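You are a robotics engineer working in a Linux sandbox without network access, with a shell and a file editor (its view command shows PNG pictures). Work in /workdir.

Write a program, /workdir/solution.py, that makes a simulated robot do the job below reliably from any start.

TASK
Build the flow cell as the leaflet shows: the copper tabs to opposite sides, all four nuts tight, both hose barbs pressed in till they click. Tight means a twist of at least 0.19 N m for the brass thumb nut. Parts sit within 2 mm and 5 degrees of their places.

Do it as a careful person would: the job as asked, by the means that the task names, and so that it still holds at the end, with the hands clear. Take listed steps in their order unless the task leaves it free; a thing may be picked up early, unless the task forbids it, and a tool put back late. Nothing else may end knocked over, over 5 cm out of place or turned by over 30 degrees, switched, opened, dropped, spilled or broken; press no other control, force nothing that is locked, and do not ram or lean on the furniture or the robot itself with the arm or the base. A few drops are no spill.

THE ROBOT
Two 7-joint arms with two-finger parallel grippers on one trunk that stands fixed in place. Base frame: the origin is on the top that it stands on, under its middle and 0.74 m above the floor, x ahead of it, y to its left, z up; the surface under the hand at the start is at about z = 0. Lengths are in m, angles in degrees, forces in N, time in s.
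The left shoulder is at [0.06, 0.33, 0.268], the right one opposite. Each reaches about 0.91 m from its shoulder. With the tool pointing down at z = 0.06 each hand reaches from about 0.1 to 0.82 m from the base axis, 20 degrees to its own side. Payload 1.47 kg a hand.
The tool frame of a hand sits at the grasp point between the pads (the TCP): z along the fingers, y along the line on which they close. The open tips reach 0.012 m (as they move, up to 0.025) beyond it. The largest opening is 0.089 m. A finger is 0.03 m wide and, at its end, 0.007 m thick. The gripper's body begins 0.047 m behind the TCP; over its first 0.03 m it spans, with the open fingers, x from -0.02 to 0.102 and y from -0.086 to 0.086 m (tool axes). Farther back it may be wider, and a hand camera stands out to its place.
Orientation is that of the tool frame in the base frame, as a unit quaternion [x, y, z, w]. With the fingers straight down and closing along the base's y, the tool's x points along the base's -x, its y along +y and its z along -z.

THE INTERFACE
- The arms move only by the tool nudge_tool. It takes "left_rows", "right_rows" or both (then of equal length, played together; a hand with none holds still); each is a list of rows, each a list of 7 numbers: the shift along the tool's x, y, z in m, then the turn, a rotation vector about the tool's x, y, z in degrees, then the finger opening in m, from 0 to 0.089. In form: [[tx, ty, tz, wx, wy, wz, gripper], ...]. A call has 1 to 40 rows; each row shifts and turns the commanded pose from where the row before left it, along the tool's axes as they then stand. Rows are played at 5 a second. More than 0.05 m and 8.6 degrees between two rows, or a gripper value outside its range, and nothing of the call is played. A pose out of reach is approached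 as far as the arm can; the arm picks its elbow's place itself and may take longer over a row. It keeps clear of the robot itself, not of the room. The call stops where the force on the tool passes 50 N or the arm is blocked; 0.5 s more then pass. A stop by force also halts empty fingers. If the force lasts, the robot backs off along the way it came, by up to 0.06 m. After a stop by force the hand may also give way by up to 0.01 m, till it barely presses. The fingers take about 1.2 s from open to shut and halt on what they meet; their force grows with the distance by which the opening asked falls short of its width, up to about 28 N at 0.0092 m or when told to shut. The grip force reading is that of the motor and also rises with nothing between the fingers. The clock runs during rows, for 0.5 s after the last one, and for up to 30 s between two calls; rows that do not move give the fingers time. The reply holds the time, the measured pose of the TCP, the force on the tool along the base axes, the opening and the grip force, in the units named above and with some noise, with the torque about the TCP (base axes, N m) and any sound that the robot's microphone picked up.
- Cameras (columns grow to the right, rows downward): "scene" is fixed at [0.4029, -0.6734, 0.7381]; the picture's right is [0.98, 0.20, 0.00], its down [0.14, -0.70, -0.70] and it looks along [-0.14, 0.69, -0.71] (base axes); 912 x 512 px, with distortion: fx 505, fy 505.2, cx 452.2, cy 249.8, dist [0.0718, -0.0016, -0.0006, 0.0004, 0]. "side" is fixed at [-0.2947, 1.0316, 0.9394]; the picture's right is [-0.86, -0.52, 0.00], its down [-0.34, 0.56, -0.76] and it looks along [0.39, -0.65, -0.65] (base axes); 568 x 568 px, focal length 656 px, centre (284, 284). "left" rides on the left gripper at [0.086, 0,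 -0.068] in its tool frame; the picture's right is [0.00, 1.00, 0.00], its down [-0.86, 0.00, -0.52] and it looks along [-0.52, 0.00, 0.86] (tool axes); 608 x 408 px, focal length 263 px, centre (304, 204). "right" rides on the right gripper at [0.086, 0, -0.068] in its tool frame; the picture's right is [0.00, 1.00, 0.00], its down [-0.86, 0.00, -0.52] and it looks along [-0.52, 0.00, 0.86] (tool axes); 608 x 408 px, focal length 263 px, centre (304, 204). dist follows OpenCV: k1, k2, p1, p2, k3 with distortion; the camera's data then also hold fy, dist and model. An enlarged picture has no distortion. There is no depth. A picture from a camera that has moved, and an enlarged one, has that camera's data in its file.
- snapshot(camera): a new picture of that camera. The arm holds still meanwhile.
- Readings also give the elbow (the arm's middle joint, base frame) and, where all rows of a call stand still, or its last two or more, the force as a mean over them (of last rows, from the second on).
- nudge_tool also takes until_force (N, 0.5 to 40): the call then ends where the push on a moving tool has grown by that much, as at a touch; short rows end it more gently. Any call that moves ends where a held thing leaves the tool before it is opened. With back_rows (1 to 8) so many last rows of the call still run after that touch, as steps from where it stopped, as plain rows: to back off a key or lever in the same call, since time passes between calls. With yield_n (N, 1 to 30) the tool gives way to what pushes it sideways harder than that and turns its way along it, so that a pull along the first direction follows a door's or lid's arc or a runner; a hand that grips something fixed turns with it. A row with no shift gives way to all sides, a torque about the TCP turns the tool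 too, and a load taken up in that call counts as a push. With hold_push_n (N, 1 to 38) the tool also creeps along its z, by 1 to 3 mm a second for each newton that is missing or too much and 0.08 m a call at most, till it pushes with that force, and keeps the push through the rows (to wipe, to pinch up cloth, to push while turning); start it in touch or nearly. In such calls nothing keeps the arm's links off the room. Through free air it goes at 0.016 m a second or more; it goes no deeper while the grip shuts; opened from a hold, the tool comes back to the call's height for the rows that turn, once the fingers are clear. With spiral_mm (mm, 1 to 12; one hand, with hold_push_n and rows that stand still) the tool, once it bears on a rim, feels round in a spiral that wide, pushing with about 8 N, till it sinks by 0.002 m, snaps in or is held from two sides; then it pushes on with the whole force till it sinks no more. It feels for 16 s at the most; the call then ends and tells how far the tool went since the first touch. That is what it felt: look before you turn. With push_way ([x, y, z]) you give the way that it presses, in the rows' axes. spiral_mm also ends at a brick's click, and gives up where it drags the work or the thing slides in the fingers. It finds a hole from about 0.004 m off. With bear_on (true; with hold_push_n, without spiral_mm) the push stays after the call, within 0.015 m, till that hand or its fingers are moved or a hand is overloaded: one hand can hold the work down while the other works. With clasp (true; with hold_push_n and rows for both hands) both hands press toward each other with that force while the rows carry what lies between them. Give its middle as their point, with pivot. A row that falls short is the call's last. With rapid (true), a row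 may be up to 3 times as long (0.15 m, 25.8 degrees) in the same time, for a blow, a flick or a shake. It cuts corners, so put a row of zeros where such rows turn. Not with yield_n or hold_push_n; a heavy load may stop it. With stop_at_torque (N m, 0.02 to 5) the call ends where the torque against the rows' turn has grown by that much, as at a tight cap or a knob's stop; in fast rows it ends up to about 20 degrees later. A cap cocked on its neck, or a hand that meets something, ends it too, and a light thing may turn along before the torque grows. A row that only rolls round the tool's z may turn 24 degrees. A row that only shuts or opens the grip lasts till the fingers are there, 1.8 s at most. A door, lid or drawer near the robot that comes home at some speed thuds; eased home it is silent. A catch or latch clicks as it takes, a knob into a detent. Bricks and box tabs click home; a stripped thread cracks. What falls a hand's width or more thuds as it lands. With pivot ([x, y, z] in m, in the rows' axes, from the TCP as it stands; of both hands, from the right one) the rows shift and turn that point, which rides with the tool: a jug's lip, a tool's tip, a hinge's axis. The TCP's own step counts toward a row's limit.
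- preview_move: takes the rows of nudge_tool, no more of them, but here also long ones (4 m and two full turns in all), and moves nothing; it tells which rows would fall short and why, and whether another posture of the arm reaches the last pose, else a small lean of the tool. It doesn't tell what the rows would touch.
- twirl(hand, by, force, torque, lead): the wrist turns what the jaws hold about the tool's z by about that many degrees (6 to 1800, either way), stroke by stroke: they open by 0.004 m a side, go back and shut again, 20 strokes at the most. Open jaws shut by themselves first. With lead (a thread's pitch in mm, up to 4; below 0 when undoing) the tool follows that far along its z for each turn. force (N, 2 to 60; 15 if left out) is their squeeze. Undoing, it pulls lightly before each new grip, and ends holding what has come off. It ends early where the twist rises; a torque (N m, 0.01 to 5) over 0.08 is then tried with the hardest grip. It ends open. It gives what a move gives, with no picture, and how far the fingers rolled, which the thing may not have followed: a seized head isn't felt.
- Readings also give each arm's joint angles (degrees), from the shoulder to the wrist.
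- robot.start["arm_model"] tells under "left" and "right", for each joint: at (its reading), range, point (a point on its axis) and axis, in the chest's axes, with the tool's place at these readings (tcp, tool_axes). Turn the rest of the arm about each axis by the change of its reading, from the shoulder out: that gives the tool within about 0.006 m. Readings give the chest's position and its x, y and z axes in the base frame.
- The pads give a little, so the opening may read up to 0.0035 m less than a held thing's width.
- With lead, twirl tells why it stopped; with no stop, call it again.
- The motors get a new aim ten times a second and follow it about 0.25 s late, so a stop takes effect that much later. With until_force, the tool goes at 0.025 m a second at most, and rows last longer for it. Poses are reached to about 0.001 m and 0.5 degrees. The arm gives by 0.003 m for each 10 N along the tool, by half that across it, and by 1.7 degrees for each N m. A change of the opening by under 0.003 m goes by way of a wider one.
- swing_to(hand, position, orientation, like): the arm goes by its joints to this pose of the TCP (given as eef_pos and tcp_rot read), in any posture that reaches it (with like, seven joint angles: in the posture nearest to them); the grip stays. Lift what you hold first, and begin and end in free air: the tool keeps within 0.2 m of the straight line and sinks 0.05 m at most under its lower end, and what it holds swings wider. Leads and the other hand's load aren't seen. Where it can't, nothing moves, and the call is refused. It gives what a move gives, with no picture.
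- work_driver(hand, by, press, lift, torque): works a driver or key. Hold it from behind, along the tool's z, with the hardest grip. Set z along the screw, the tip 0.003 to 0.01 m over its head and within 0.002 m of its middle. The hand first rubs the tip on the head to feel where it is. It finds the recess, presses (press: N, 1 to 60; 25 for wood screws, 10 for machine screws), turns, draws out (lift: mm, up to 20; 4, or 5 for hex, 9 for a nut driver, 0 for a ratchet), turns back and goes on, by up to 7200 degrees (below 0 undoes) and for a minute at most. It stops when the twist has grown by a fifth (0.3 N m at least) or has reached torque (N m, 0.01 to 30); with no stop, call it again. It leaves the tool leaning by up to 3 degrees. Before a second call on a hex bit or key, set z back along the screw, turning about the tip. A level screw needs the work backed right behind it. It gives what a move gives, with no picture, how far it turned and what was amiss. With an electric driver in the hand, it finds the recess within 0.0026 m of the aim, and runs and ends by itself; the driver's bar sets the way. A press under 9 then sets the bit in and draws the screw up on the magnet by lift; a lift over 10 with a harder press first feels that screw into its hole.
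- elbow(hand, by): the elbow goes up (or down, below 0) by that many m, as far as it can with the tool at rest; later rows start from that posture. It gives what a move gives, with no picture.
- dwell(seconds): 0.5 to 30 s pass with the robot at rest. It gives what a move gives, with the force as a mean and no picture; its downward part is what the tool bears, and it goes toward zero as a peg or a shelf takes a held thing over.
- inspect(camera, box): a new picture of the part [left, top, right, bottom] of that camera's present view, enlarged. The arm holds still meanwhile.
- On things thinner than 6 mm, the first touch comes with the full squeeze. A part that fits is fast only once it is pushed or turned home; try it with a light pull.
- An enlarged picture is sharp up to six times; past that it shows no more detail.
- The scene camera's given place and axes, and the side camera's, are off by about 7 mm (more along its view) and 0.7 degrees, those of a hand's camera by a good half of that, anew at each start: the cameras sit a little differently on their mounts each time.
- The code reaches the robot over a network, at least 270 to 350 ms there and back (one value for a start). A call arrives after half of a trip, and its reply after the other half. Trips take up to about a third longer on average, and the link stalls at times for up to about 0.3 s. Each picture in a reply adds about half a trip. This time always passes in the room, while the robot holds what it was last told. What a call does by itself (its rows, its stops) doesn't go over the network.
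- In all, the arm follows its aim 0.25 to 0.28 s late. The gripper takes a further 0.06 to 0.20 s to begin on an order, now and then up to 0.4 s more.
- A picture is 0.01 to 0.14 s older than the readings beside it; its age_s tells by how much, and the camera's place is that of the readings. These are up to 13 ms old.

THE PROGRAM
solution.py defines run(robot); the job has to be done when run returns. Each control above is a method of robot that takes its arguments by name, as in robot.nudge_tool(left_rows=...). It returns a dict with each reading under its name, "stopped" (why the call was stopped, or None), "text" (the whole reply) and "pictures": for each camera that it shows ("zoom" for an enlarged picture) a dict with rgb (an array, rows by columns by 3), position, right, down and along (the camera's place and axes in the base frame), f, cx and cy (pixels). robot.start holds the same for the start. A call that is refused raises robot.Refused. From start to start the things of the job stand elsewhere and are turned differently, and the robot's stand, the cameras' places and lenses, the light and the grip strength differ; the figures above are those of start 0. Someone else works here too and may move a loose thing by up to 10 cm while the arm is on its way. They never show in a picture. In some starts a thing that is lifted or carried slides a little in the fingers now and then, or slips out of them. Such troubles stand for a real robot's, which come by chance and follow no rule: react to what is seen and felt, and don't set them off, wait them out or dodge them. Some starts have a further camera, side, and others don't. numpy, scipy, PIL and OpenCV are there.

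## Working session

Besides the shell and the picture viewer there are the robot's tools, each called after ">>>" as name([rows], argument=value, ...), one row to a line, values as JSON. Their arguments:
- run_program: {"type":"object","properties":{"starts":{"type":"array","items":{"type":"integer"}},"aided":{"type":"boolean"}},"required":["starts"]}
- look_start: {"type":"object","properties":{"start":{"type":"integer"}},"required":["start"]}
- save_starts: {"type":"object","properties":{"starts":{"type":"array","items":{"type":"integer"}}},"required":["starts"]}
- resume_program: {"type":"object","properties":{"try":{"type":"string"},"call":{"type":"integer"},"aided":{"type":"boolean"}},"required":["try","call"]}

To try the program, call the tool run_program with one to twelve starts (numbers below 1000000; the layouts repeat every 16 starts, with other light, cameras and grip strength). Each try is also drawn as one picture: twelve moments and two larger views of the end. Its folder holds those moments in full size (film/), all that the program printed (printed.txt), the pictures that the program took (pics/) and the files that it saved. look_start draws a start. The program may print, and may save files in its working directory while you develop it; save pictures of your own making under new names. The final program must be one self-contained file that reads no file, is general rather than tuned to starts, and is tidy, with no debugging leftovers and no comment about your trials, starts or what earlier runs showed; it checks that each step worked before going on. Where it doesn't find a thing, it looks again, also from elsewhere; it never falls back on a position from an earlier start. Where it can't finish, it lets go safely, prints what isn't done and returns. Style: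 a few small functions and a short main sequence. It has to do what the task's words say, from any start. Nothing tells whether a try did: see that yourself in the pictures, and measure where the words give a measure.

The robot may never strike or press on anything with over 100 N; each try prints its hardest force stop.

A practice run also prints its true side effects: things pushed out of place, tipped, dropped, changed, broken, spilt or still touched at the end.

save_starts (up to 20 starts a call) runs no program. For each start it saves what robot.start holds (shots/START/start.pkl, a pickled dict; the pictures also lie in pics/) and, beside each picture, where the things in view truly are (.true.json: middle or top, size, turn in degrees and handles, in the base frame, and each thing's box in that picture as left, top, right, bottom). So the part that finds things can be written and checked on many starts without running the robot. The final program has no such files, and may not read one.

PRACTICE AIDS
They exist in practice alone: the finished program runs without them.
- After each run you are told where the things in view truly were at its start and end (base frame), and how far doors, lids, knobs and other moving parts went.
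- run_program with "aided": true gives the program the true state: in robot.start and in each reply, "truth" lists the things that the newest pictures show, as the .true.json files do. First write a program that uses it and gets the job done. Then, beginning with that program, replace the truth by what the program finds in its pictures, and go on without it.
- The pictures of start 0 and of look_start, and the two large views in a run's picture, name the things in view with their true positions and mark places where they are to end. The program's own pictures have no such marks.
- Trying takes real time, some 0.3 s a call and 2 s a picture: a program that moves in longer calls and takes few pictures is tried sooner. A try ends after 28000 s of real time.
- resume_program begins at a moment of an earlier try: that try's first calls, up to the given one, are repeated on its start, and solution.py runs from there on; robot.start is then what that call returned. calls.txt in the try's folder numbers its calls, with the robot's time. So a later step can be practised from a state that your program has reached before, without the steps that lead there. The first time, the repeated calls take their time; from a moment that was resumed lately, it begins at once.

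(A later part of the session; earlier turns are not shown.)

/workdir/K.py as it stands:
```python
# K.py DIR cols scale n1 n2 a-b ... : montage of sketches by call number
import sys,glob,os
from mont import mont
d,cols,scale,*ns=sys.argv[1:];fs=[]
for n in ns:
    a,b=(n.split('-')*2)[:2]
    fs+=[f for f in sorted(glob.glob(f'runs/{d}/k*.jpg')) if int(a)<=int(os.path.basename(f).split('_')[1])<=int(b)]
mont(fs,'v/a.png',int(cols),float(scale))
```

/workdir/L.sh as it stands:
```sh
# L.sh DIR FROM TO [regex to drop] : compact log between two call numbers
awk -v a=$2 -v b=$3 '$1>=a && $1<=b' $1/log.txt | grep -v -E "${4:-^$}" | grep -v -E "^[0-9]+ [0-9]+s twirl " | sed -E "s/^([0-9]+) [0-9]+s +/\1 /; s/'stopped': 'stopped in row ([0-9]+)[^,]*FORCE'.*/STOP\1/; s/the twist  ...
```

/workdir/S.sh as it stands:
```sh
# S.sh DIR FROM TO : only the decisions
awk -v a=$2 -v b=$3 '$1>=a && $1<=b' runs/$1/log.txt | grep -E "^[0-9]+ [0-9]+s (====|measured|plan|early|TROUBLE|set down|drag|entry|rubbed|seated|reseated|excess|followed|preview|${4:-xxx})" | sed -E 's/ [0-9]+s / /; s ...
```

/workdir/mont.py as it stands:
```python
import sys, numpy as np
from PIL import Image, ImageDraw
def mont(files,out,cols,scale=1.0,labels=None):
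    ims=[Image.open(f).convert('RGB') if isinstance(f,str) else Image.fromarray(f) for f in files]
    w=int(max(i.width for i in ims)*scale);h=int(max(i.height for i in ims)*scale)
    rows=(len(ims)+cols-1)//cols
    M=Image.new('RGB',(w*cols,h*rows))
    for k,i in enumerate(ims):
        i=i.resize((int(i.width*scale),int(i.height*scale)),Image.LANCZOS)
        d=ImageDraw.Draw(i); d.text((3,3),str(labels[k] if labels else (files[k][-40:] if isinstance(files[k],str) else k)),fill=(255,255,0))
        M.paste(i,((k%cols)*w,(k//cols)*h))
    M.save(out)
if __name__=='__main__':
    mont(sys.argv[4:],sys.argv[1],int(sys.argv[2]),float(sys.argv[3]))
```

View /workdir/v/a.png

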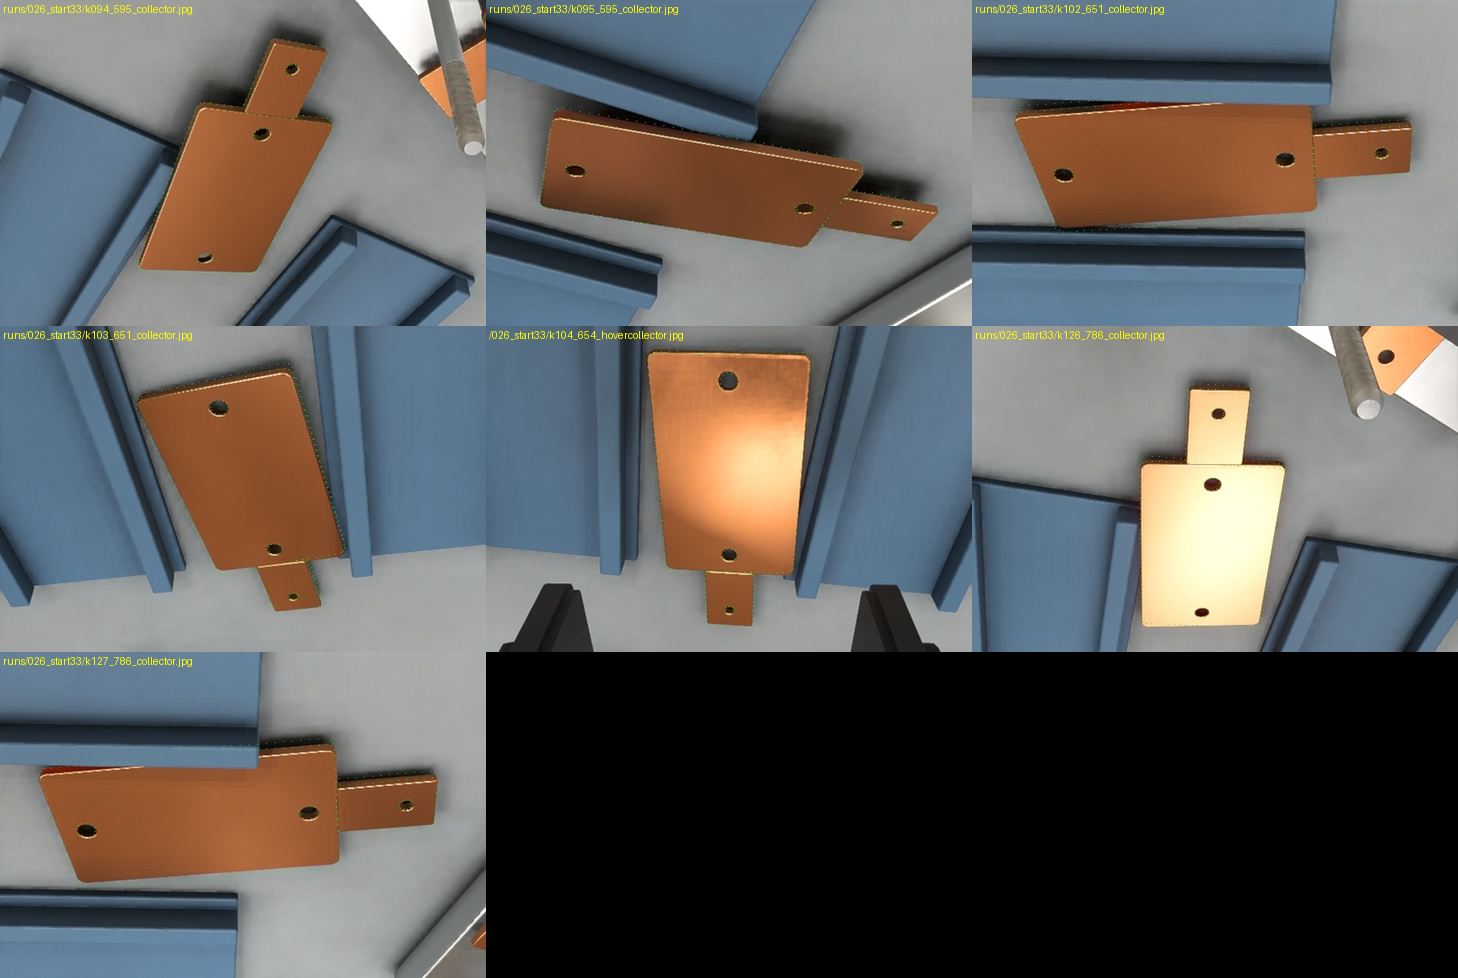

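```bash
cd /workdir && W=150 sh L.sh runs/026_start33 681 686; W=150 sh L.sh runs/026_start33 726 731;  W=150 sh L.sh runs/026_start33 636 641; echo; sh S.sh 026_start37 540 720 | grep -v excess | cut -c1-150
```

```text
681 measured [[(297.6 476.6 1.9 y-64.4 t0.0) 0.886 collector]]
681 excess inf
681 drag left (298.6 472.8 25.3 y-154.4 t0.0) [ 10.4 -38.6 0. ]
683 l nudge 24 (298.2 472.3 55.0 y-154.5 t0.0) F [ 0.6 -0.6 0.2] w61.8/0 J [-32 -16 1 167 1 29 174] 
684 l nudge 19 {uf4} (298.4 471.9 26.7 y-154.5 t0.2) F [0. 0. 1.4] w61.8/0 J [-32 -9 2 168 1 21 174] {STOP17
685 l nudge 13 (308.9 434.0 25.9 y-154.3 t0.3) F [-1.3 2. 4.7] w62.5/2 J [-39 -11 19 170 9 21 177] 
686 l nudge 5 (307.4 432.8 63.9 y-154.5 t0.1) F [-0.4 0. 0. ] w61.6/0 J [-40 -22 20 169 14 33 173] 
686 TROUBLE putting in the collector it had to be pulled free
726 measured [[(299.8 468.8 1.9 y-63.3 t0.0) 0.886 collector]]
726 excess inf
726 drag left (301.8 465.3 25.3 y-153.3 t0.0) [ 20. -34.6 0. ]
728 l nudge 24 (302.2 464.4 54.6 y-153.3 t0.2) F [-0.4 -0.7 -0.5] w61.5/0 J [-45 -17 18 167 10 30 171] 
729 l nudge 19 {uf4} (302.0 464.9 27.1 y-153.3 t0.2) F [-0.8 -0.1 1.3] w61.5/0 J [-46 -10 19 168 8 21 172] {STOP17
730 l nudge 13 (322.1 432.8 26.2 y-153.1 t0.6) F [-2.5 2.7 8. ] w63.2/3 J [-51 -9 34 167 13 21 177] 
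731 l nudge 6 (322.2 431.0 34.3 y-153.3 t0.2) F [1.2 0.6 0.1] w61.5/0 J [-50 -12 33 167 16 24 175] {'stopped': 'stopped in row 3 (left hand): the held
731 TROUBLE putting in the collector it slipped out of the fingers
636 measured [[(318.4 442.1 7.3 y-62.5 t16.9) 0.956 collector]]
636 excess inf
636 drag left (316.0 445.4 38.3 y27.5 t0.0) [-20. 34.6 0. ]
638 l nudge 6 (316.0 445.5 69.3 y27.5 t0.2) F [-0.9 -0.1 0. ] w61.7/0 J [2 -21 -30 166 -19 34 16] 
639 l nudge 26 {uf4} (316.7 444.9 35.6 y27.5 t0.2) F [-0.9 -0.2 0.5] w61.7/0 J [4 -12 -33 167 -16 24 14] {STOP20
640 l nudge 13 (296.8 479.6 34.2 y27.3 t0.4) F [-0.1 -2.6 5.8] w63.1/2 J [0 -12 -37 167 -18 24 7] 
641 l nudge 6 (295.7 479.7 72.4 y27.5 t0.2) F [-0.3 -0.4 0.2] w61.4/0 J [-4 -23 -33 166 -22 36 11] 
641 TROUBLE putting in the collector it had to be pulled free

541 early 0.419
546 TROUBLE TEST drop
557 followed (309 180 -0 y90 t0) [[(309 180 -0 y90 t0) 0.450] [(309 180 -0 y90 t0) 0.822] [(309 180 -0 y90 t0) 0.822] [(309 180 -0 y90 t0) 0.823] [(30
557 ==== collector (325 244 35 y-73 t0)
567 measured [[(348 306 2 y-53 t0) 0.837 collector]]
567 plan right 0.000 (0 0 20 y180 t0) 0.052 True (348 306 22 y126 t0)
573 early 11.365
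573 TROUBLE the fingers meet something beside it
575 ==== collector (348 306 2 y-53 t0)
584 measured [[(348 307 2 y-53 t0) 0.886 collector]]
584 plan right 0.000 (0 0 20 y-0 t0) 0.052 True (348 307 22 y-53 t0)
589 early 12.052
589 TROUBLE the fingers meet something beside it
591 ==== collector (348 307 2 y-53 t0)
602 measured [[(347 306 1 y-53 t0) 0.959 collector]]
602 drag right (350 304 25 y36 t0) [ 28 -28   0. ]
610 TROUBLE it had to be pulled free
623 followed (309 180 -0 y90 t0) [[(309 180 -0 y90 t0) 0.450] [(309 180 0 y90 t0) 0.809] [(309 180 0 y90 t0) 0.809] [(309 180 0 y90 t0) 0.808] [(309 1
623 ==== collector (361 292 1 y-53 t0)
631 measured [[(348 306 2 y-53 t0) 0.782 collector]]
631 plan right 0.000 (0 0 20 y180 t0) 0.052 True (348 306 22 y126 t0)
637 early 11.706
637 TROUBLE the fingers meet something beside it
639 ==== collector (348 306 2 y-53 t0)
648 measured [[(348 306 2 y-54 t0) 0.891 collector]]
648 plan right 0.000 (0 0 20 y-0 t0) 0.052 True (348 306 22 y-54 t0)
653 early 11.663
653 TROUBLE the fingers meet something beside it
655 ==== collector (348 306 2 y-54 t0)
666 measured [[(346 307 0 y-54 t0) 0.794 collector]]
666 drag right (349 304 23 y35 t0) [ 28 -28   0. ]
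674 TROUBLE it had to be pulled free
686 followed (309 180 0 y90 t0) [[(309 180 0 y90 t0) 0.450] [(309 180 -0 y90 t0) 0.782] [(309 180 -0 y90 t0) 0.783] [(309 180 -0 y90 t0) 0.783] [(309 
686 ==== collector (360 293 0 y-54 t0)
694 measured [[(348 306 2 y-55 t0) 0.845 collector]]
694 plan right 0.000 (0 0 20 y180 t0) 0.052 True (348 306 22 y124 t0)
700 early 11.923
700 TROUBLE the fingers meet something beside it
702 ==== collector (348 306 2 y-55 t0)
711 measured [[(349 307 1 y-55 t0) 0.879 collector]]
711 plan right 0.000 (0 0 20 y-0 t0) 0.052 True (349 307 22 y-55 t0)
716 early 12.157
716 TROUBLE the fingers meet something beside it
718 ==== collector (349 307 1 y-55 t0)
```

```bash
cd /workdir && python3 K.py 026_start37 3 0.8 602 315-330 && W=150 sh L.sh runs/026_start37 602 610;  sh S.sh 026_start37 255 360 | grep -v excess | cut -c1-150; sh S.sh 026_start33 455 530 | grep -v excess | cut -c1-150
```

```text
602 measured [[(347.6 306.9 1.7 y-53.5 t0.0) 0.959 collector]]
602 excess inf
602 drag right (350.4 304.0 25.1 y36.5 t0.0) [ 28.3 -28.3 0. ]
604 l nudge 14 (193.8 617.5 348.3 y65.3 t0.1) F [-0.2 -0.1 -0.5] w88.3/0 J [-33 -35 -23 126 -13 87 14] 
605 r elbow 0 {'by': 0.2} (196.9 -618.8 350.3 y-64.8 t0.3) F [0.1 0.5 0.5] w62.2/0 {'right hand out of reach, approached as far as the arm can': 'row 
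607 r nudge 33 (351.0 306.2 55.9 y36.5 t0.1) F [-0.2 0.6 0.9] w62.2/0 J [-96 -66 140 52 38 72 15] 
608 r nudge 19 {uf4} (351.2 304.8 27.0 y36.5 t0.1) F [-0.6 0.8 0.6] w62.2/0 J [-96 -68 140 54 40 69 14] {STOP19
609 r nudge 13 (379.5 277.9 26.7 y36.6 t0.3) F [-1.1 1. 2.7] w62.4/1 J [-96 -65 139 61 41 66 9] 
610 r nudge 6 (378.4 276.0 63.9 y36.5 t0.1) F [-0.5 0.3 0.1] w62.1/0 J [-95 -62 137 61 40 70 9] 
610 TROUBLE putting in the collector it had to be pulled free
257 early 14.957
257 TROUBLE the fingers meet something beside it
259 ==== graphite (345 295 8 y140 t19)
267 measured [[(352 297 3 y144 t9) 0.500 graphite]]
271 measured [[(345 295 8 y-39 t19) 0.886 graphite]]
271 drag right (350 296 49 y50 t0) [ 38 -10   0. ]
278 TROUBLE it had to be pulled free
287 followed (309 180 0 y90 t0) [[(309 180 0 y90 t0) 0.450] [(309 180 0 y90 t0) 0.845] [(309 180 0 y90 t0) 0.845] [(309 180 0 y90 t0) 0.845] [(309 180
287 ==== graphite (365 290 8 y-39 t19)
297 measured [[(359 293 -0 y143 t0) 0.981 graphite]]
297 plan right 0.000 (0 0 26 y180 t0) 0.052 True (359 293 26 y-36 t0)
305 early 8.375
305 TROUBLE the fingers meet something beside it
318 followed (309 180 0 y90 t0) [[(309 180 0 y90 t0) 0.450] [(309 180 0 y90 t0) 0.869] [(309 180 0 y90 t0) 0.869] [(309 180 0 y90 t0) 0.870] [(309 180
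318 ==== graphite (359 293 -0 y143 t0)
326 measured [[(359 293 0 y143 t0) 0.976 graphite]]
326 plan right 0.000 (0 0 26 y-0 t0) 0.052 True (359 293 26 y143 t0)
331 early 8.129
331 TROUBLE the fingers meet something beside it
340 followed (309 180 0 y90 t0) [[(309 180 0 y90 t0) 0.450] [(309 181 -0 y90 t0) 0.833] [(309 181 -0 y90 t0) 0.832] [(309 181 -0 y90 t0) 0.833] [(309 
340 ==== graphite (359 293 0 y143 t0)
350 measured [[(359 293 -0 y143 t0) 0.978 graphite]]
350 drag right (362 291 32 y53 t0) [ 34 -20.    0. ]
357 TROUBLE it had to be pulled free
456 measured [[(288 476 -0 y110 t0) 0.528 graphite]]
460 measured [[(295 479 -0 y110 t0) 0.893 graphite]]
460 plan left 0.000 (0 0 26 y-0 t0) 0.052 True (295 479 25 y110 t0)
465 early 8.954
465 TROUBLE the fingers meet something beside it
467 ==== graphite (295 479 -0 y110 t0)
475 measured [[(295 479 -0 y110 t0) 0.846 graphite]]
475 drag left (296 475 31 y20 t0) [ 10 -38   0. ]
480 TROUBLE it had to be pulled free
482 ==== graphite (300 459 -0 y110 t0)
490 measured [[(305 442 -0 y110 t0) 0.918 graphite]]
490 plan left 0.000 (0 0 26 y180 t0) 0.052 True (305 442 26 y-70 t0)
495 early 8.536
495 TROUBLE the fingers meet something beside it
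497 ==== graphite (305 442 -0 y110 t0)
505 measured [[(305 443 -0 y109 t0) 0.912 graphite]]
505 plan left 0.000 (0 0 26 y-0 t0) 0.052 True (305 443 25 y109 t0)
510 early 8.868
510 TROUBLE the fingers meet something beside it
512 ==== graphite (305 443 -0 y109 t0)
520 measured [[(305 442 -0 y109 t0) 0.929 graphite]]
520 drag left (306 438 31 y19 t0) [ 10 -38   0. ]
525 TROUBLE it had to be pulled free
```

View /workdir/v/a.png

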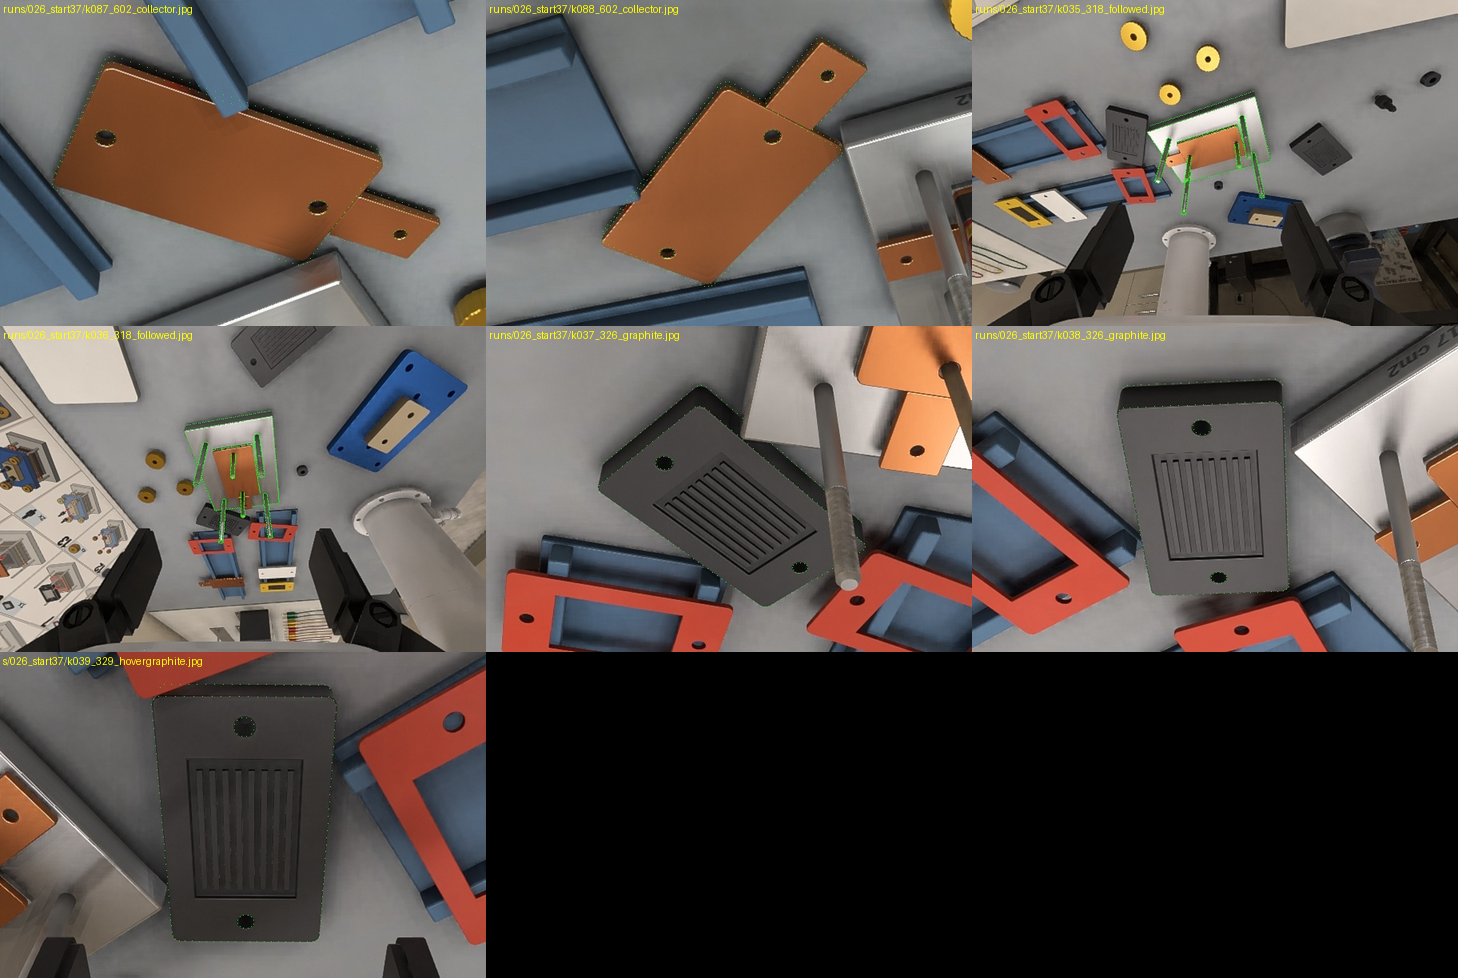

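```bash
cd /workdir && n=$(grep "==== nut" runs/026_start38/log.txt | head -1 | cut -d' ' -f1); sh S.sh 026_start38 $n 99999 'cell' | cut -c1-150 | head -120
```

```text
995 cell washer (-52 33 75 y-100 t0) 0.891 world (227 -71 75 y-10 t0) moved 0.654
995 excess 0.292
995 ==== nut (252 -442 0 y0 t0)
1005 measured [[(254 -445 -0 y132 t0) 0.892 nut]]
1005 excess inf
1005 plan right 0.000 (0 0 32 y-165 t0) 0.026 True (254 -445 32 y-32 t0)
1011 early -1.041
1017 cell nut (52 31 111 y20 t1) 0.873 world (229 32 111 y109 t1) moved 2.031
1019 cell nut (52 31 100 y19 t1) 0.887 world (228 32 100 y109 t1) moved 0.303
1021 entry (53 32 94 y19 t0)
1022 rubbed (52 34 89 y19 t0)
1023 seated (52 33 88 y19 t0) False
1027 cell nut (52 33 88 y20 t0) 0.815 world (227 32 88 y109 t0) moved 0.110
1027 excess -0.054
1027 ==== nut (407 -72 0 y0 t0)
1035 measured [[(406 -71 0 y103 t0) 0.892 nut]]
1035 excess inf
1035 plan right 0.000 (0 0 32 y15 t0) 0.026 True (406 -71 32 y118 t0)
1041 early -0.240
1046 TROUBLE TEST drop
1051 ==== nut (400 -70 35 y95 t0)
1061 measured [[(447 -58 -4 y-37 t0) 0.803 nut]]
1061 excess inf
1061 plan left 0.000 (0 0 32 y-150 t0) 0.026 True (447 -58 28 y172 t0)
1067 early -0.256
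1073 cell nut (-52 -33 111 y-59 t1) 0.804 world (294 -72 111 y30 t1) moved 1.566
1075 cell nut (-51 -32 100 y-57 t2) 0.820 world (293 -71 100 y32 t2) moved 0.767
1077 entry (-52 -32 89 y-60 t0)
1078 seated (-51 -33 84 y-59 t0) False
1082 cell nut (-52 -33 89 y-60 t0) 0.382 world (294 -72 89 y30 t0) moved 0.933
1082 TROUBLE it is not seen in its place
1088 followed (260 -19 -0 y90 t0) [[(260 -19 -0 y90 t0) 0.450] [(260 -20 -0 y90 t0) 0.735] [(260 -20 -0 y90 t0) 0.733] [(260 -20 -0 y90 t0) 0.732] [(2
1088 ==== nut (294 -72 88 y30 t0)
1096 measured [[(357 -82 -0 y43 t0) 0.929 nut]]
1096 excess inf
1096 plan left 0.000 (0 0 32 y-105 t0) 0.026 True (357 -82 31 y-61 t0)
1102 early 0.429
1108 cell nut (-52 -34 111 y-120 t1) 0.981 world (295 -72 111 y-30 t1) moved 1.453
1110 cell nut (-52 -32 100 y-120 t1) 0.935 world (293 -72 100 y-30 t1) moved 0.147
1112 entry (-52 -34 95 y-120 t0)
1113 rubbed (-53 -34 93 y-120 t0)
1114 rubbed (-53 -33 93 y-120 t0)
1116 cell nut (-51 -32 96 y-119 t0) 0.957 world (292 -71 96 y-30 t0) moved 0.561
1118 entry (-52 -32 94 y-119 t0)
1119 rubbed (-51 -32 93 y-120 t0)
1120 rubbed (-52 -33 93 y-120 t0)
1122 cell nut (-50 -32 96 y-120 t1) 0.957 world (293 -71 96 y-30 t1) moved 0.481
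1124 entry (-52 -33 93 y-120 t0)
1126 rubbed (-51 -32 93 y-119 t0)
1128 rubbed (-52 -33 92 y-119 t0)
1128 TROUBLE it does not go in
1131 set down 3.474 (122 -89 32 y45 t0)
1144 followed (260 -20 0 y90 t0) [[(260 -20 0 y90 t0) 0.450] [(260 -19 -0 y90 t0) 0.740] [(260 -19 -0 y90 t0) 0.739] [(260 -19 -0 y90 t0) 0.741] [(260
1144 ==== nut (119 -89 -1 y150 t0)
1152 measured [[(122 -89 0 y169 t0) 0.937 nut]]
1152 excess inf
1152 plan left 0.000 (0 0 32 y-105 t0) 0.026 True (122 -89 32 y64 t0)
1158 early -0.892
1164 cell nut (-54 -33 112 y59 t1) 0.944 world (293 -74 112 y150 t1) moved 1.073
1166 cell nut (-52 -32 100 y59 t1) 0.927 world (292 -72 100 y150 t1) moved 0.375
1168 entry (-52 -33 95 y59 t0)
1169 rubbed (-53 -34 94 y59 t0)
1170 rubbed (-53 -33 93 y59 t0)
1172 cell nut (-52 -30 96 y60 t1) 0.855 world (290 -71 96 y150 t1) moved 0.910
1174 entry (-52 -32 94 y60 t0)
1175 rubbed (-52 -32 93 y60 t0)
1176 rubbed (-52 -32 93 y60 t0)
1178 cell nut (-51 -31 96 y60 t1) 0.909 world (291 -71 96 y150 t1) moved 0.764
1180 entry (-52 -33 94 y59 t0)
1182 rubbed (-52 -33 93 y60 t0)
1184 rubbed (-52 -33 92 y60 t0)
1184 TROUBLE it does not go in
1187 set down 3.417 (121 -88 31 y44 t0)
1200 followed (259 -20 -0 y90 t0) [[(259 -20 -0 y90 t0) 0.450] [(260 -20 -0 y90 t0) 0.741] [(260 -20 -0 y90 t0) 0.741] [(260 -20 -0 y90 t0) 0.742] [(2
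1200 ==== nut (119 -90 -2 y150 t0)
1208 measured [[(121 -88 -0 y-138 t0) 0.848 nut]]
1208 excess inf
1208 plan left 0.000 (0 0 32 y105 t0) 0.026 True (121 -88 31 y-33 t0)
1214 early -0.423
1220 cell nut (-53 -34 112 y0 t1) 0.963 world (295 -74 112 y90 t1) moved 1.713
1222 cell nut (-52 -33 100 y0 t1) 0.896 world (293 -73 100 y90 t1) moved 0.115
1224 entry (-53 -33 95 y-0 t0)
1225 rubbed (-53 -34 94 y0 t0)
1226 rubbed (-53 -34 93 y0 t0)
1228 cell nut (-51 -32 95 y-0 t1) 0.854 world (293 -71 95 y90 t1) moved 1.162
1230 entry (-51 -33 94 y-0 t0)
1231 rubbed (-52 -32 93 y0 t0)
1232 rubbed (-52 -32 92 y0 t0)
1234 cell nut (-50 -31 97 y0 t1) 0.913 world (292 -71 97 y90 t1) moved 0.923
1236 entry (-52 -32 92 y0 t0)
1238 rubbed (-52 -33 92 y-0 t0)
1240 rubbed (-52 -33 92 y-0 t0)
1240 TROUBLE it does not go in
1243 set down 3.417 (122 -93 31 y-45 t0)
1256 followed (260 -21 0 y90 t0) [[(260 -21 0 y90 t0) 0.450] [(260 -19 -0 y90 t0) 0.744] [(260 -19 -0 y90 t0) 0.743] [(260 -19 -0 y90 t0) 0.745] [(260
1256 ==== nut (119 -89 -3 y-149 t0)
1264 measured [[(121 -93 0 y169 t0) 0.938 nut]]
1264 excess inf
1264 plan left 0.000 (0 0 32 y-105 t0) 0.026 True (121 -93 32 y64 t0)
1270 early -0.705
1276 cell nut (-52 -33 111 y-119 t1) 0.926 world (294 -73 111 y-29 t1) moved 1.410
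1278 cell nut (-51 -33 100 y-120 t1) 0.917 world (294 -72 100 y-30 t1) moved 0.148
1280 entry (-52 -33 95 y-120 t0)
1281 rubbed (-54 -33 94 y-120 t0)
1282 rubbed (-53 -33 93 y-120 t0)
1284 cell nut (-50 -33 96 y-120 t1) 0.917 world (293 -71 96 y-30 t1) moved 0.845
1286 entry (-53 -33 94 y-120 t0)
1287 rubbed (-50 -33 93 y-120 t0)
1288 rubbed (-51 -33 93 y-119 t0)
1290 cell nut (-50 -32 96 y-120 t1) 0.938 world (292 -71 96 y-30 t1) moved 0.734
1292 entry (-53 -33 93 y-120 t0)
1294 rubbed (-53 -32 93 y-120 t0)
1296 rubbed (-53 -33 92 y-120 t0)
1296 TROUBLE it does not go in
1299 set down 3.427 (120 -91 31 y-44 t0)
1312 followed (260 -20 0 y90 t0) [[(260 -20 0 y90 t0) 0.450] [(260 -20 -0 y90 t0) 0.762] [(260 -20 -0 y90 t0) 0.754] [(260 -20 -0 y90 t0) 0.758] [(260
1312 ==== nut (119 -88 -2 y60 t0)
1320 measured [[(119 -91 0 y172 t0) 0.927 nut]]
1320 excess inf
1320 plan left 0.000 (0 0 32 y15 t0) 0.026 True (119 -91 32 y-172 t0)
```

```bash
cd /workdir && for s in 41; do n=$(grep "==== nut" runs/026_start$s/log.txt | head -1 | cut -d' ' -f1); sh S.sh 026_start$s $n 99999 | grep -v -E "excess inf|followed" | cut -c1-150 | head -130; done
```

```text
895 excess -0.745
895 ==== nut (520 15 0 y0 t0)
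905 measured [[(519 13 0 y64 t0) 0.973 nut]]
905 plan left 1.500 (-0 -3 35 y-105 t15) 0.026 True (521 11 35 y-40 t15)
911 early 1.352
922 entry (51 32 89 y139 t0)
923 seated (51 32 88 y139 t0) False
927 excess 3.184
927 TROUBLE it is not seen in its place
933 ==== nut (226 383 91 y-130 t0)
941 measured [[(227 383 88 y-115 t0) 0.828 nut]]
941 excess -0.209
941 ==== nut (332 -2 13 y0 t0)
952 measured [[(331 -2 11 y153 t0) 0.955 nut]]
952 plan right 0.000 (0 0 32 y150 t0) 0.026 True (331 -2 43 y-56 t0)
958 early 1.578
964 TROUBLE TEST drop
969 ==== nut (321 82 35 y-152 t0)
977 measured [[(322 49 7 y177 t50) 0.879 nut]]
977 plan right 0.000 (0 0 32 y180 t0) 0.026 True (297 50 28 y-2 t50)
982 early -0.517
986 preview right hand(row 11: joint 7 at its end (1 is at the shoulder); short by 0.015 m and 23 degrees; another posture of the arm reaches the last
996 entry (-51 -33 93 y60 t0)
997 rubbed (-52 -33 90 y60 t0)
998 seated (-52 -33 88 y60 t0) False
1002 excess -0.089
1002 ==== nut (375 277 0 y0 t0)
1013 measured [[(374 275 -0 y106 t0) 0.911 nut]]
1013 plan left 1.500 (3 0 35 y15 t15) 0.026 True (373 278 35 y121 t15)
1019 early 0.411
1024 TROUBLE TEST drop
1035 ==== nut (340 319 35 y144 t0)
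1043 measured [[(196 368 48 y-179 t30) 0.625 nut]]
1047 measured [[(463 432 17 y-173 t37) 0.793 nut]]
1047 plan left 6.592 (-11 0 -8 y0 t37) 0.026 False (467 432 31 y-173 t0)
1051 early 15.996
1051 TROUBLE the fingers meet something beside it
1053 ==== nut (463 432 17 y-173 t37)
1061 measured [[(472 433 1 y-171 t26) 0.809 nut]]
1061 plan left 1.500 (1 2 35 y-120 t15) 0.026 True (455 428 32 y65 t22)
1066 early 3.198
1069 TROUBLE the fingers missed it
1071 ==== nut (472 433 1 y-171 t26)
1079 measured [[(471 430 -5 y165 t0) 0.730 nut]]
1079 TROUBLE it had to be pulled free
1079 ==== nut (471 430 -5 y165 t0)
1087 measured [[(470 429 -4 y-166 t0) 0.784 nut]]
1087 plan left 0.000 (0 0 32 y-15 t0) 0.026 True (470 429 28 y178 t0)
1093 early 2.529
1097 TROUBLE the fingers missed it
1099 ==== nut (470 429 -4 y-166 t0)
1107 measured [[(470 430 -3 y45 t0) 0.803 nut]]
1107 plan left 3.000 (-2 2 36 y-45 t30) 0.026 False (466 430 32 y-0 t30)
1113 early 1.521
1116 TROUBLE the fingers missed it
1118 ==== nut (470 430 -3 y45 t0)
1126 measured [[(474 431 -4 y94 t0) 0.768 nut]]
1126 TROUBLE it had to be pulled free
1126 ==== nut (474 431 -4 y94 t0)
1134 measured [[(475 431 -4 y-178 t0) 0.791 nut]]
1134 plan left 0.000 (0 0 32 y-0 t0) 0.026 True (475 431 27 y-178 t0)
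1139 early 8.109
1139 TROUBLE the fingers meet something beside it
1141 ==== nut (475 431 -4 y-178 t0)
1149 measured [[(474 431 -3 y48 t0) 0.784 nut]]
1149 plan left 3.000 (0 3 36 y90 t30) 0.026 False (471 434 32 y138 t30)
1155 early 3.265
1158 TROUBLE the fingers missed it
1160 ==== nut (474 431 -3 y48 t0)
1168 measured [[(476 430 -4 y81 t0) 0.784 nut]]
1168 TROUBLE it had to be pulled free
1168 ==== nut (476 430 -4 y81 t0)
1176 measured [[(476 431 -4 y-79 t0) 0.791 nut]]
1176 plan left 3.000 (-2 -2 36 y-135 t30) 0.026 False (473 433 32 y145 t30)
1182 early 2.765
1184 TROUBLE it slipped out of the fingers
1186 ==== nut (476 431 -4 y-79 t0)
1194 measured [[(482 430 -4 y-19 t0) 0.802 nut]]
1194 TROUBLE no hand gets at it
1194 ==== nut (482 430 -4 y-19 t0)
1202 measured [[(477 420 7 y75 t8) 0.509 nut]]
1206 measured [[(482 430 12 y-97 t0) 0.877 nut]]
1206 TROUBLE no hand gets at it
1206 ==== nut (482 430 12 y-97 t0)
1214 measured [[(482 430 -4 y-48 t0) 0.745 nut]]
1214 TROUBLE no hand gets at it
1214 ==== nut (482 430 -4 y-48 t0)
1222 measured [[(477 420 7 y71 t9) 0.564 nut]]
1226 measured [[(482 430 12 y77 t0) 0.833 nut]]
1226 TROUBLE no hand gets at it
1226 ==== nut (482 430 12 y77 t0)
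1234 measured [[(482 430 -4 y-78 t0) 0.786 nut]]
1234 TROUBLE no hand gets at it
```

```bash
cd /workdir && python3 K.py 026_start41 3 0.7 1047 1206 927 && for s in 35 36; do echo == $s; n=$(grep "==== washer" runs/026_start$s/log.txt | head -1 | cut -d' ' -f1); sh S.sh 026_start$s $n 99999 | grep -v -E "excess inf|followed|early|rubbed|entry" | awk '/==== barb/{exit} {print}' | cut -c1-130 | grep -B3 -A3 TROUBLE | head -110; done
```

```text
== 35
454 ==== washer (147 -477 0 y0 t0)
464 measured [[(143 -477 -10 y13 t14) 0.151 barb] [(147 -477 -0 y71 t0) 0.991 washer]]
464 plan right 1.500 (0 3 29 y-105 t15) 0.016 True (144 -475 28 y-33 t15)
475 TROUBLE TEST drop
486 ==== washer (277 -68 35 y150 t0)
494 measured [[(304 -35 63 y129 t22) 0.467 barb] [(299 -30 69 y16 t7) 0.528 washer]]
498 measured [[(350 -74 25 y-12 t75) 0.535 barb] [(332 -63 31 y18 t68) 0.632 washer]]
502 measured [[(318 -66 35 y9 t72) 0.229 barb] [(278 -72 19 y22 t83) 0.571 washer]]
502 TROUBLE no hand gets at it
508 ==== washer (278 -72 19 y22 t83)
518 measured [[(342 -74 20 y-64 t16) 0.375 barb] [(341 -86 12 y-65 t0) 0.574 washer]]
522 measured [[(323 -94 11 y78 t60) 0.217 barb] [(326 -69 17 y-91 t46) 0.750 washer]]
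526 measured [[(344 -80 -0 y150 t40) 0.178 barb] [(328 -67 17 y179 t44) 0.677 washer]]
526 TROUBLE no hand gets at it
532 ==== washer (326 -69 17 y-91 t46)
542 measured [[(401 -235 12 y143 t12) 0.216 barb] [(392 -233 5 y-89 t59) 0.702 washer]]
546 measured [[(352 -173 33 y-22 t43) 0.452 barb] [(336 -173 20 y51 t83) 0.537 washer]]
550 measured [[(344 -73 50 y-43 t67) 0.494 barb] [(343 -68 37 y-71 t43) 0.598 washer]]
550 TROUBLE what was taken for it is a barb
556 ==== washer (442 -195 0 y0 t0)
564 measured [[(443 -200 -10 y122 t14) 0.148 barb] [(442 -196 -0 y-137 t0) 0.972 washer]]
564 plan right 0.000 (0 0 26 y75 t0) 0.016 True (442 -196 25 y-62 t0)
--
721 measured [[(201 -280 4 y71 t0) 0.630 barb] [(197 -286 10 y-84 t0) 0.660 washer]]
725 measured [[(325 -56 57 y-132 t31) 0.367 barb] [(334 -42 67 y1 t83) 0.500 washer]]
733 measured [[(103 -23 47 y-170 t27) 0.305 barb] [(87 -12 29 y-153 t51) 0.546 washer]]
733 TROUBLE what was taken for it is a barb
786 ==== washer (555 -792 0 y0 t0)
790 TROUBLE it is not where it seemed to be
834 ==== washer (725 37 0 y0 t0)
844 measured [[(739 186 0 y-92 t0) 0.079 barb] [(722 185 12 y1 t39) 0.491 washer]]
844 TROUBLE it is not where it seemed to be
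888 ==== washer (235 -135 0 y0 t0)
897 measured [[(284 -60 10 y-21 t33) 0.552 barb] [(281 -67 26 y43 t32) 0.569 washer]]
901 measured [[(234 -138 -6 y66 t22) 0.566 barb] [(240 -132 7 y-148 t89) 0.915 washer]]
901 plan left 5.282 (-22 0 14 y0 t89) 0.016 False (227 -140 30 y-148 t0)
907 TROUBLE it has to be gripped anew
910 set down 2.428 (445 -120 29 y-120 t50)
922 ==== washer (442 -124 4 y-120 t39)
932 measured [[(434 -118 -4 y-45 t27) 0.222 barb] [(442 -124 0 y-31 t0) 0.972 washer]]
932 plan left 0.000 (0 0 26 y-15 t0) 0.016 True (442 -124 26 y-46 t0)
945 TROUBLE TEST drop
956 ==== washer (409 -132 35 y-27 t0)
964 measured [[(443 -125 -9 y139 t16) 0.335 barb] [(440 -123 0 y27 t0) 0.981 washer]]
964 plan left 0.000 (0 0 26 y-45 t0) 0.016 True (440 -123 26 y-17 t0)
--
1017 ==== nut (220 -452 0 y0 t0)
1025 measured [[(219 -452 -0 y117 t0) 0.964 nut]]
1025 plan right 0.000 (0 0 32 y180 t0) 0.026 True (219 -452 32 y-62 t0)
1030 TROUBLE the right hand fell short
1032 ==== nut (219 -452 -0 y117 t0)
1040 measured [[(219 -452 -0 y143 t0) 0.946 nut]]
1040 plan right 0.000 (0 0 32 y-165 t0) 0.026 True (219 -452 32 y-21 t0)
1045 TROUBLE the right hand fell short
1047 ==== nut (219 -452 -0 y143 t0)
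1055 measured [[(219 -452 0 y104 t0) 0.945 nut]]
1055 drag right (223 -453 37 y-105 t0) [ 38 -10   0. ]
1060 TROUBLE it slipped out of the fingers
1062 ==== nut (238 -457 0 y104 t0)
1071 measured [[(256 -463 0 y137 t0) 0.928 nut]]
1071 plan right 0.000 (0 0 32 y-15 t0) 0.026 True (256 -463 32 y122 t0)
1083 TROUBLE TEST drop
1094 ==== nut (331 -212 35 y-5 t0)
1104 measured [[(350 -242 -0 y-148 t0) 0.973 nut]]
1104 plan left 0.000 (0 0 32 y-165 t0) 0.026 True (350 -242 32 y46 t0)
1113 TROUBLE the fingers missed it
1121 ==== nut (350 -242 -0 y-148 t0)
1133 measured [[(351 -243 0 y-60 t0) 0.982 nut]]
1133 plan left 0.000 (0 0 32 y-75 t0) 0.026 True (351 -243 32 y-135 t0)
1142 TROUBLE the fingers missed it
1150 ==== nut (351 -243 0 y-60 t0)
1160 measured [[(354 -247 0 y109 t0) 0.884 nut]]
1160 drag left (350 -248 37 y-75 t0) [-38 -10   0. ]
1168 TROUBLE it had to be pulled free
1170 ==== nut (335 -253 0 y109 t0)
1178 measured [[(342 -249 0 y-109 t0) 0.875 nut]]
1178 plan left 0.000 (0 0 32 y60 t0) 0.026 True (342 -249 32 y-49 t0)
--
1251 measured [[(554 -647 141 y-86 t42) 0.556 nut]]
1255 measured [[(288 -394 140 y179 t23) 0.310 nut]]
1255 plan right 6.237 (-19 0 -3 y0 t64) 0.026 False (553 -635 157 y-86 t22)
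1262 TROUBLE the fingers missed it
1262 ==== nut (554 -647 141 y-86 t42)
1270 measured [[(553 -647 143 y-85 t34) 0.099 nut]]
1274 measured [[(376 -812 105 y-174 t51) 0.417 nut]]
1278 measured [[(388 -502 27 y-142 t35) 0.287 nut]]
1278 TROUBLE it is not where it seemed to be
1325 ==== nut (380 -220 0 y0 t0)
1333 measured [[(380 -222 -4 y-92 t0) 0.818 nut]]
1333 plan left 0.000 (0 0 32 y15 t0) 0.026 True (380 -222 28 y-77 t0)
1345 TROUBLE TEST drop
1356 ==== nut (277 -173 35 y-169 t0)
1366 measured [[(295 -182 70 y161 t0) 0.815 nut]]
1366 plan left 0.000 (0 0 32 y150 t0) 0.026 True (295 -182 102 y-48 t0)
1385 seated (-52 32 84 y139 t0) False
1389 TROUBLE it is not seen in its place
1395 ==== nut (277 -171 88 y-129 t0)
1403 measured [[(356 -230 27 y10 t20) 0.153 nut]]
1407 measured [[(277 -171 78 y-7 t0) 0.829 nut]]
1407 plan left 0.000 (0 0 32 y30 t0) 0.026 True (277 -171 110 y22 t0)
1408 preview left hand(row 3: the arm would meet the other arm; short by 0.003 m and 21 degrees; another posture of the arm reache
1430 seated (-52 33 84 y-100 t0) False
1434 TROUBLE it is not seen in its place
1440 ==== nut (277 -171 88 y-9 t0)
1448 measured [[(357 -231 26 y45 t21) 0.153 nut]]
1452 measured [[(282 -173 80 y148 t38) 0.623 nut]]
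1456 measured [[(277 -170 95 y-160 t1) 0.888 nut]]
1456 plan right 7.441 (-6 -0 -14 y180 t46) 0.026 False (283 -168 110 y19 t45)
1465 TROUBLE it has to be gripped anew
1468 set down 2.088 (440 -68 27 y-90 t50)
== 36
663 ==== washer (567 -232 0 y0 t0)
673 measured [[(568 -230 -9 y-132 t6) 0.289 barb] [(568 -231 -0 y98 t0) 0.981 washer]]
673 plan right 0.000 (0 0 26 y135 t0) 0.016 True (568 -231 25 y-126 t0)
685 TROUBLE TEST drop
696 ==== washer (340 13 35 y-78 t0)
704 measured [[(366 -4 -7 y79 t13) 0.505 barb] [(366 -0 -0 y82 t0) 0.896 washer]]
704 plan right 0.000 (0 0 26 y-90 t0) 0.016 True (366 -0 25 y-7 t0)
736 TROUBLE it does not go in
739 set down 4.429 (422 -368 25 y30 t0)
752 ==== washer (419 -370 -0 y120 t0)
760 measured [[(415 -379 -8 y62 t49) 0.170 barb] [(421 -369 -0 y-35 t0) 1.000 washer]]
--
816 ==== washer (340 -267 13 y0 t0)
824 measured [[(341 -277 -0 y105 t32) 0.442 barb] [(340 -269 11 y-68 t0) 0.991 washer]]
824 plan left 0.000 (0 0 26 y75 t0) 0.016 True (340 -269 37 y6 t0)
835 TROUBLE TEST drop
846 ==== washer (297 106 35 y177 t0)
854 measured [[(276 142 7 y25 t0) 0.489 barb] [(282 131 24 y-131 t33) 0.720 washer]]
858 measured [[(301 54 48 y-137 t17) 0.225 barb] [(296 53 75 y-168 t0) 0.950 washer]]
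858 plan left 1.500 (-3 -0 29 y15 t15) 0.016 True (299 54 104 y-153 t15)
869 TROUBLE it slipped out of the fingers
880 ==== washer (294 77 35 y-128 t0)
888 measured [[(298 38 75 y76 t11) 0.472 barb] [(301 44 75 y-174 t0) 0.972 washer]]
888 plan right 0.000 (0 0 26 y-120 t0) 0.016 True (301 44 101 y65 t0)
895 TROUBLE the fingers meet something beside it
903 ==== washer (301 44 75 y-174 t0)
911 measured [[(376 47 14 y-129 t39) 0.298 barb] [(385 57 -0 y102 t0) 0.865 washer]]
911 plan right 0.000 (0 0 26 y-150 t0) 0.016 True (385 57 25 y-47 t0)
--
946 measured [[(297 118 31 y179 t50) 0.523 barb] [(306 117 23 y-178 t48) 0.818 washer]]
950 measured [[(301 43 83 y-103 t9) 0.211 barb] [(300 44 75 y141 t0) 0.966 washer]]
950 plan right 0.000 (0 0 26 y-75 t0) 0.016 True (300 44 101 y66 t0)
955 TROUBLE the fingers meet something beside it
963 ==== washer (300 44 75 y141 t0)
973 measured [[(176 87 113 y-176 t25) 0.480 barb] [(142 97 87 y-119 t45) 0.402 washer]]
977 measured [[(297 50 80 y98 t82) 0.410 barb] [(300 44 74 y0 t0) 0.765 washer]]
977 plan left 0.000 (0 0 26 y-90 t0) 0.016 True (300 44 100 y-89 t0)
983 TROUBLE the fingers meet something beside it
991 ==== washer (300 44 74 y0 t0)
999 measured [[(340 26 99 y-48 t15) 0.491 barb] [(343 15 106 y179 t83) 0.563 washer]]
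1003 measured [[(301 38 56 y-128 t25) 0.236 barb] [(300 44 74 y160 t0) 0.938 washer]]
1003 plan left 1.500 (-2 -2 29 y45 t15) 0.016 True (303 45 103 y-154 t15)
1008 TROUBLE the fingers meet something beside it
1016 ==== washer (300 44 74 y160 t0)
1024 measured [[(301 49 62 y-97 t13) 0.349 barb] [(300 43 75 y-60 t0) 0.990 washer]]
1024 plan left 0.000 (0 0 26 y150 t0) 0.016 True (300 43 101 y89 t0)
1029 TROUBLE the fingers meet something beside it
1037 ==== washer (300 43 75 y-60 t0)
1047 measured [[(301 45 67 y-147 t34) 0.442 barb] [(300 44 74 y71 t0) 0.990 washer]]
1047 plan right 0.000 (0 0 26 y-165 t0) 0.016 True (300 44 100 y-93 t0)
1053 TROUBLE the fingers meet something beside it
1061 ==== washer (300 44 74 y71 t0)
1071 measured [[(240 39 13 y0 t0) 0.000 barb] [(240 39 13 y0 t0) 0 washer]]
1075 measured [[(315 47 69 y-129 t62) 0.388 barb] [(300 44 75 y-13 t0) 0.903 washer]]
--
1134 ==== nut (402 -10 0 y0 t0)
1142 measured [[(402 -10 -0 y100 t0) 0.928 nut]]
1142 plan right 0.000 (0 0 32 y-15 t0) 0.026 True (402 -10 32 y85 t0)
1150 TROUBLE the fingers missed it
1152 ==== nut (402 -10 -0 y100 t0)
1162 measured [[(360 61 0 y-92 t0) 0.847 nut]]
1162 plan left 0.000 (0 0 32 y105 t0) 0.026 True (360 61 32 y12 t0)
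1176 TROUBLE TEST drop
1187 ==== nut (338 50 35 y-84 t0)
1195 measured [[(360 62 -0 y-138 t0) 0.802 nut]]
1195 plan right 0.000 (0 0 32 y150 t0) 0.026 True (360 62 32 y11 t0)
--
1218 ==== nut (430 45 0 y0 t0)
1226 measured [[(428 45 -0 y-48 t0) 0.918 nut]]
1226 plan right 0.000 (0 0 32 y180 t0) 0.026 True (428 45 32 y131 t0)
1237 TROUBLE TEST drop
1248 ==== nut (345 99 35 y-148 t0)
1256 measured [[(347 145 -5 y-128 t0) 0.712 nut]]
1260 measured [[(346 145 12 y175 t0) 0.805 nut]]
1260 TROUBLE no hand gets at it
1260 ==== nut (346 145 12 y175 t0)
1271 measured [[(347 145 -4 y140 t0) 0.802 nut]]
1271 plan right 0.000 (0 0 32 y-135 t0) 0.026 True (347 145 28 y5 t0)
1290 seated (52 -33 90 y-179 t0) False
1294 TROUBLE it is not seen in its place
1300 ==== nut (291 132 88 y-90 t0)
1308 measured [[(278 10 37 y125 t29) 0.500 nut]]
1312 measured [[(194 176 11 y110 t1) 0.804 nut]]
1312 TROUBLE no hand gets at it
1318 ==== nut (194 176 11 y110 t1)
1326 measured [[(194 175 -4 y54 t0) 0.802 nut]]
1326 plan left 0.000 (0 0 32 y75 t0) 0.026 True (194 175 27 y129 t0)
1349 seated (52 -33 89 y160 t0) False
1353 TROUBLE it is not seen in its place
1359 ==== nut (292 131 88 y-110 t0)
1369 measured [[(265 8 64 y139 t9) 0.486 nut]]
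1376 measured [[(292 131 78 y-100 t0) 0.809 nut]]
1376 plan right 0.000 (0 0 32 y150 t0) 0.026 True (292 131 110 y49 t0)
1393 seated (52 -33 90 y60 t0) False
1397 TROUBLE it is not seen in its place
1403 ==== nut (292 131 88 y149 t0)
1408 preview right hand(row 3: the arm would meet the other arm; short by 0.024 m and 18 degrees; another posture of the arm reach
1415 measured [[(303 21 74 y107 t17) 0.389 nut]]
1419 measured [[(419 96 12 y121 t2) 0.723 nut]]
1419 plan right 8.340 (8 -0 -17 y180 t42) 0.026 False (415 104 29 y-58 t45)
1426 TROUBLE it has to be gripped anew
1429 set down inf (383 -370 27 y0 t50)
1429 set down inf (339 -358 27 y150 t50)
1429 set down inf (371 -390 27 y-60 t50)
```

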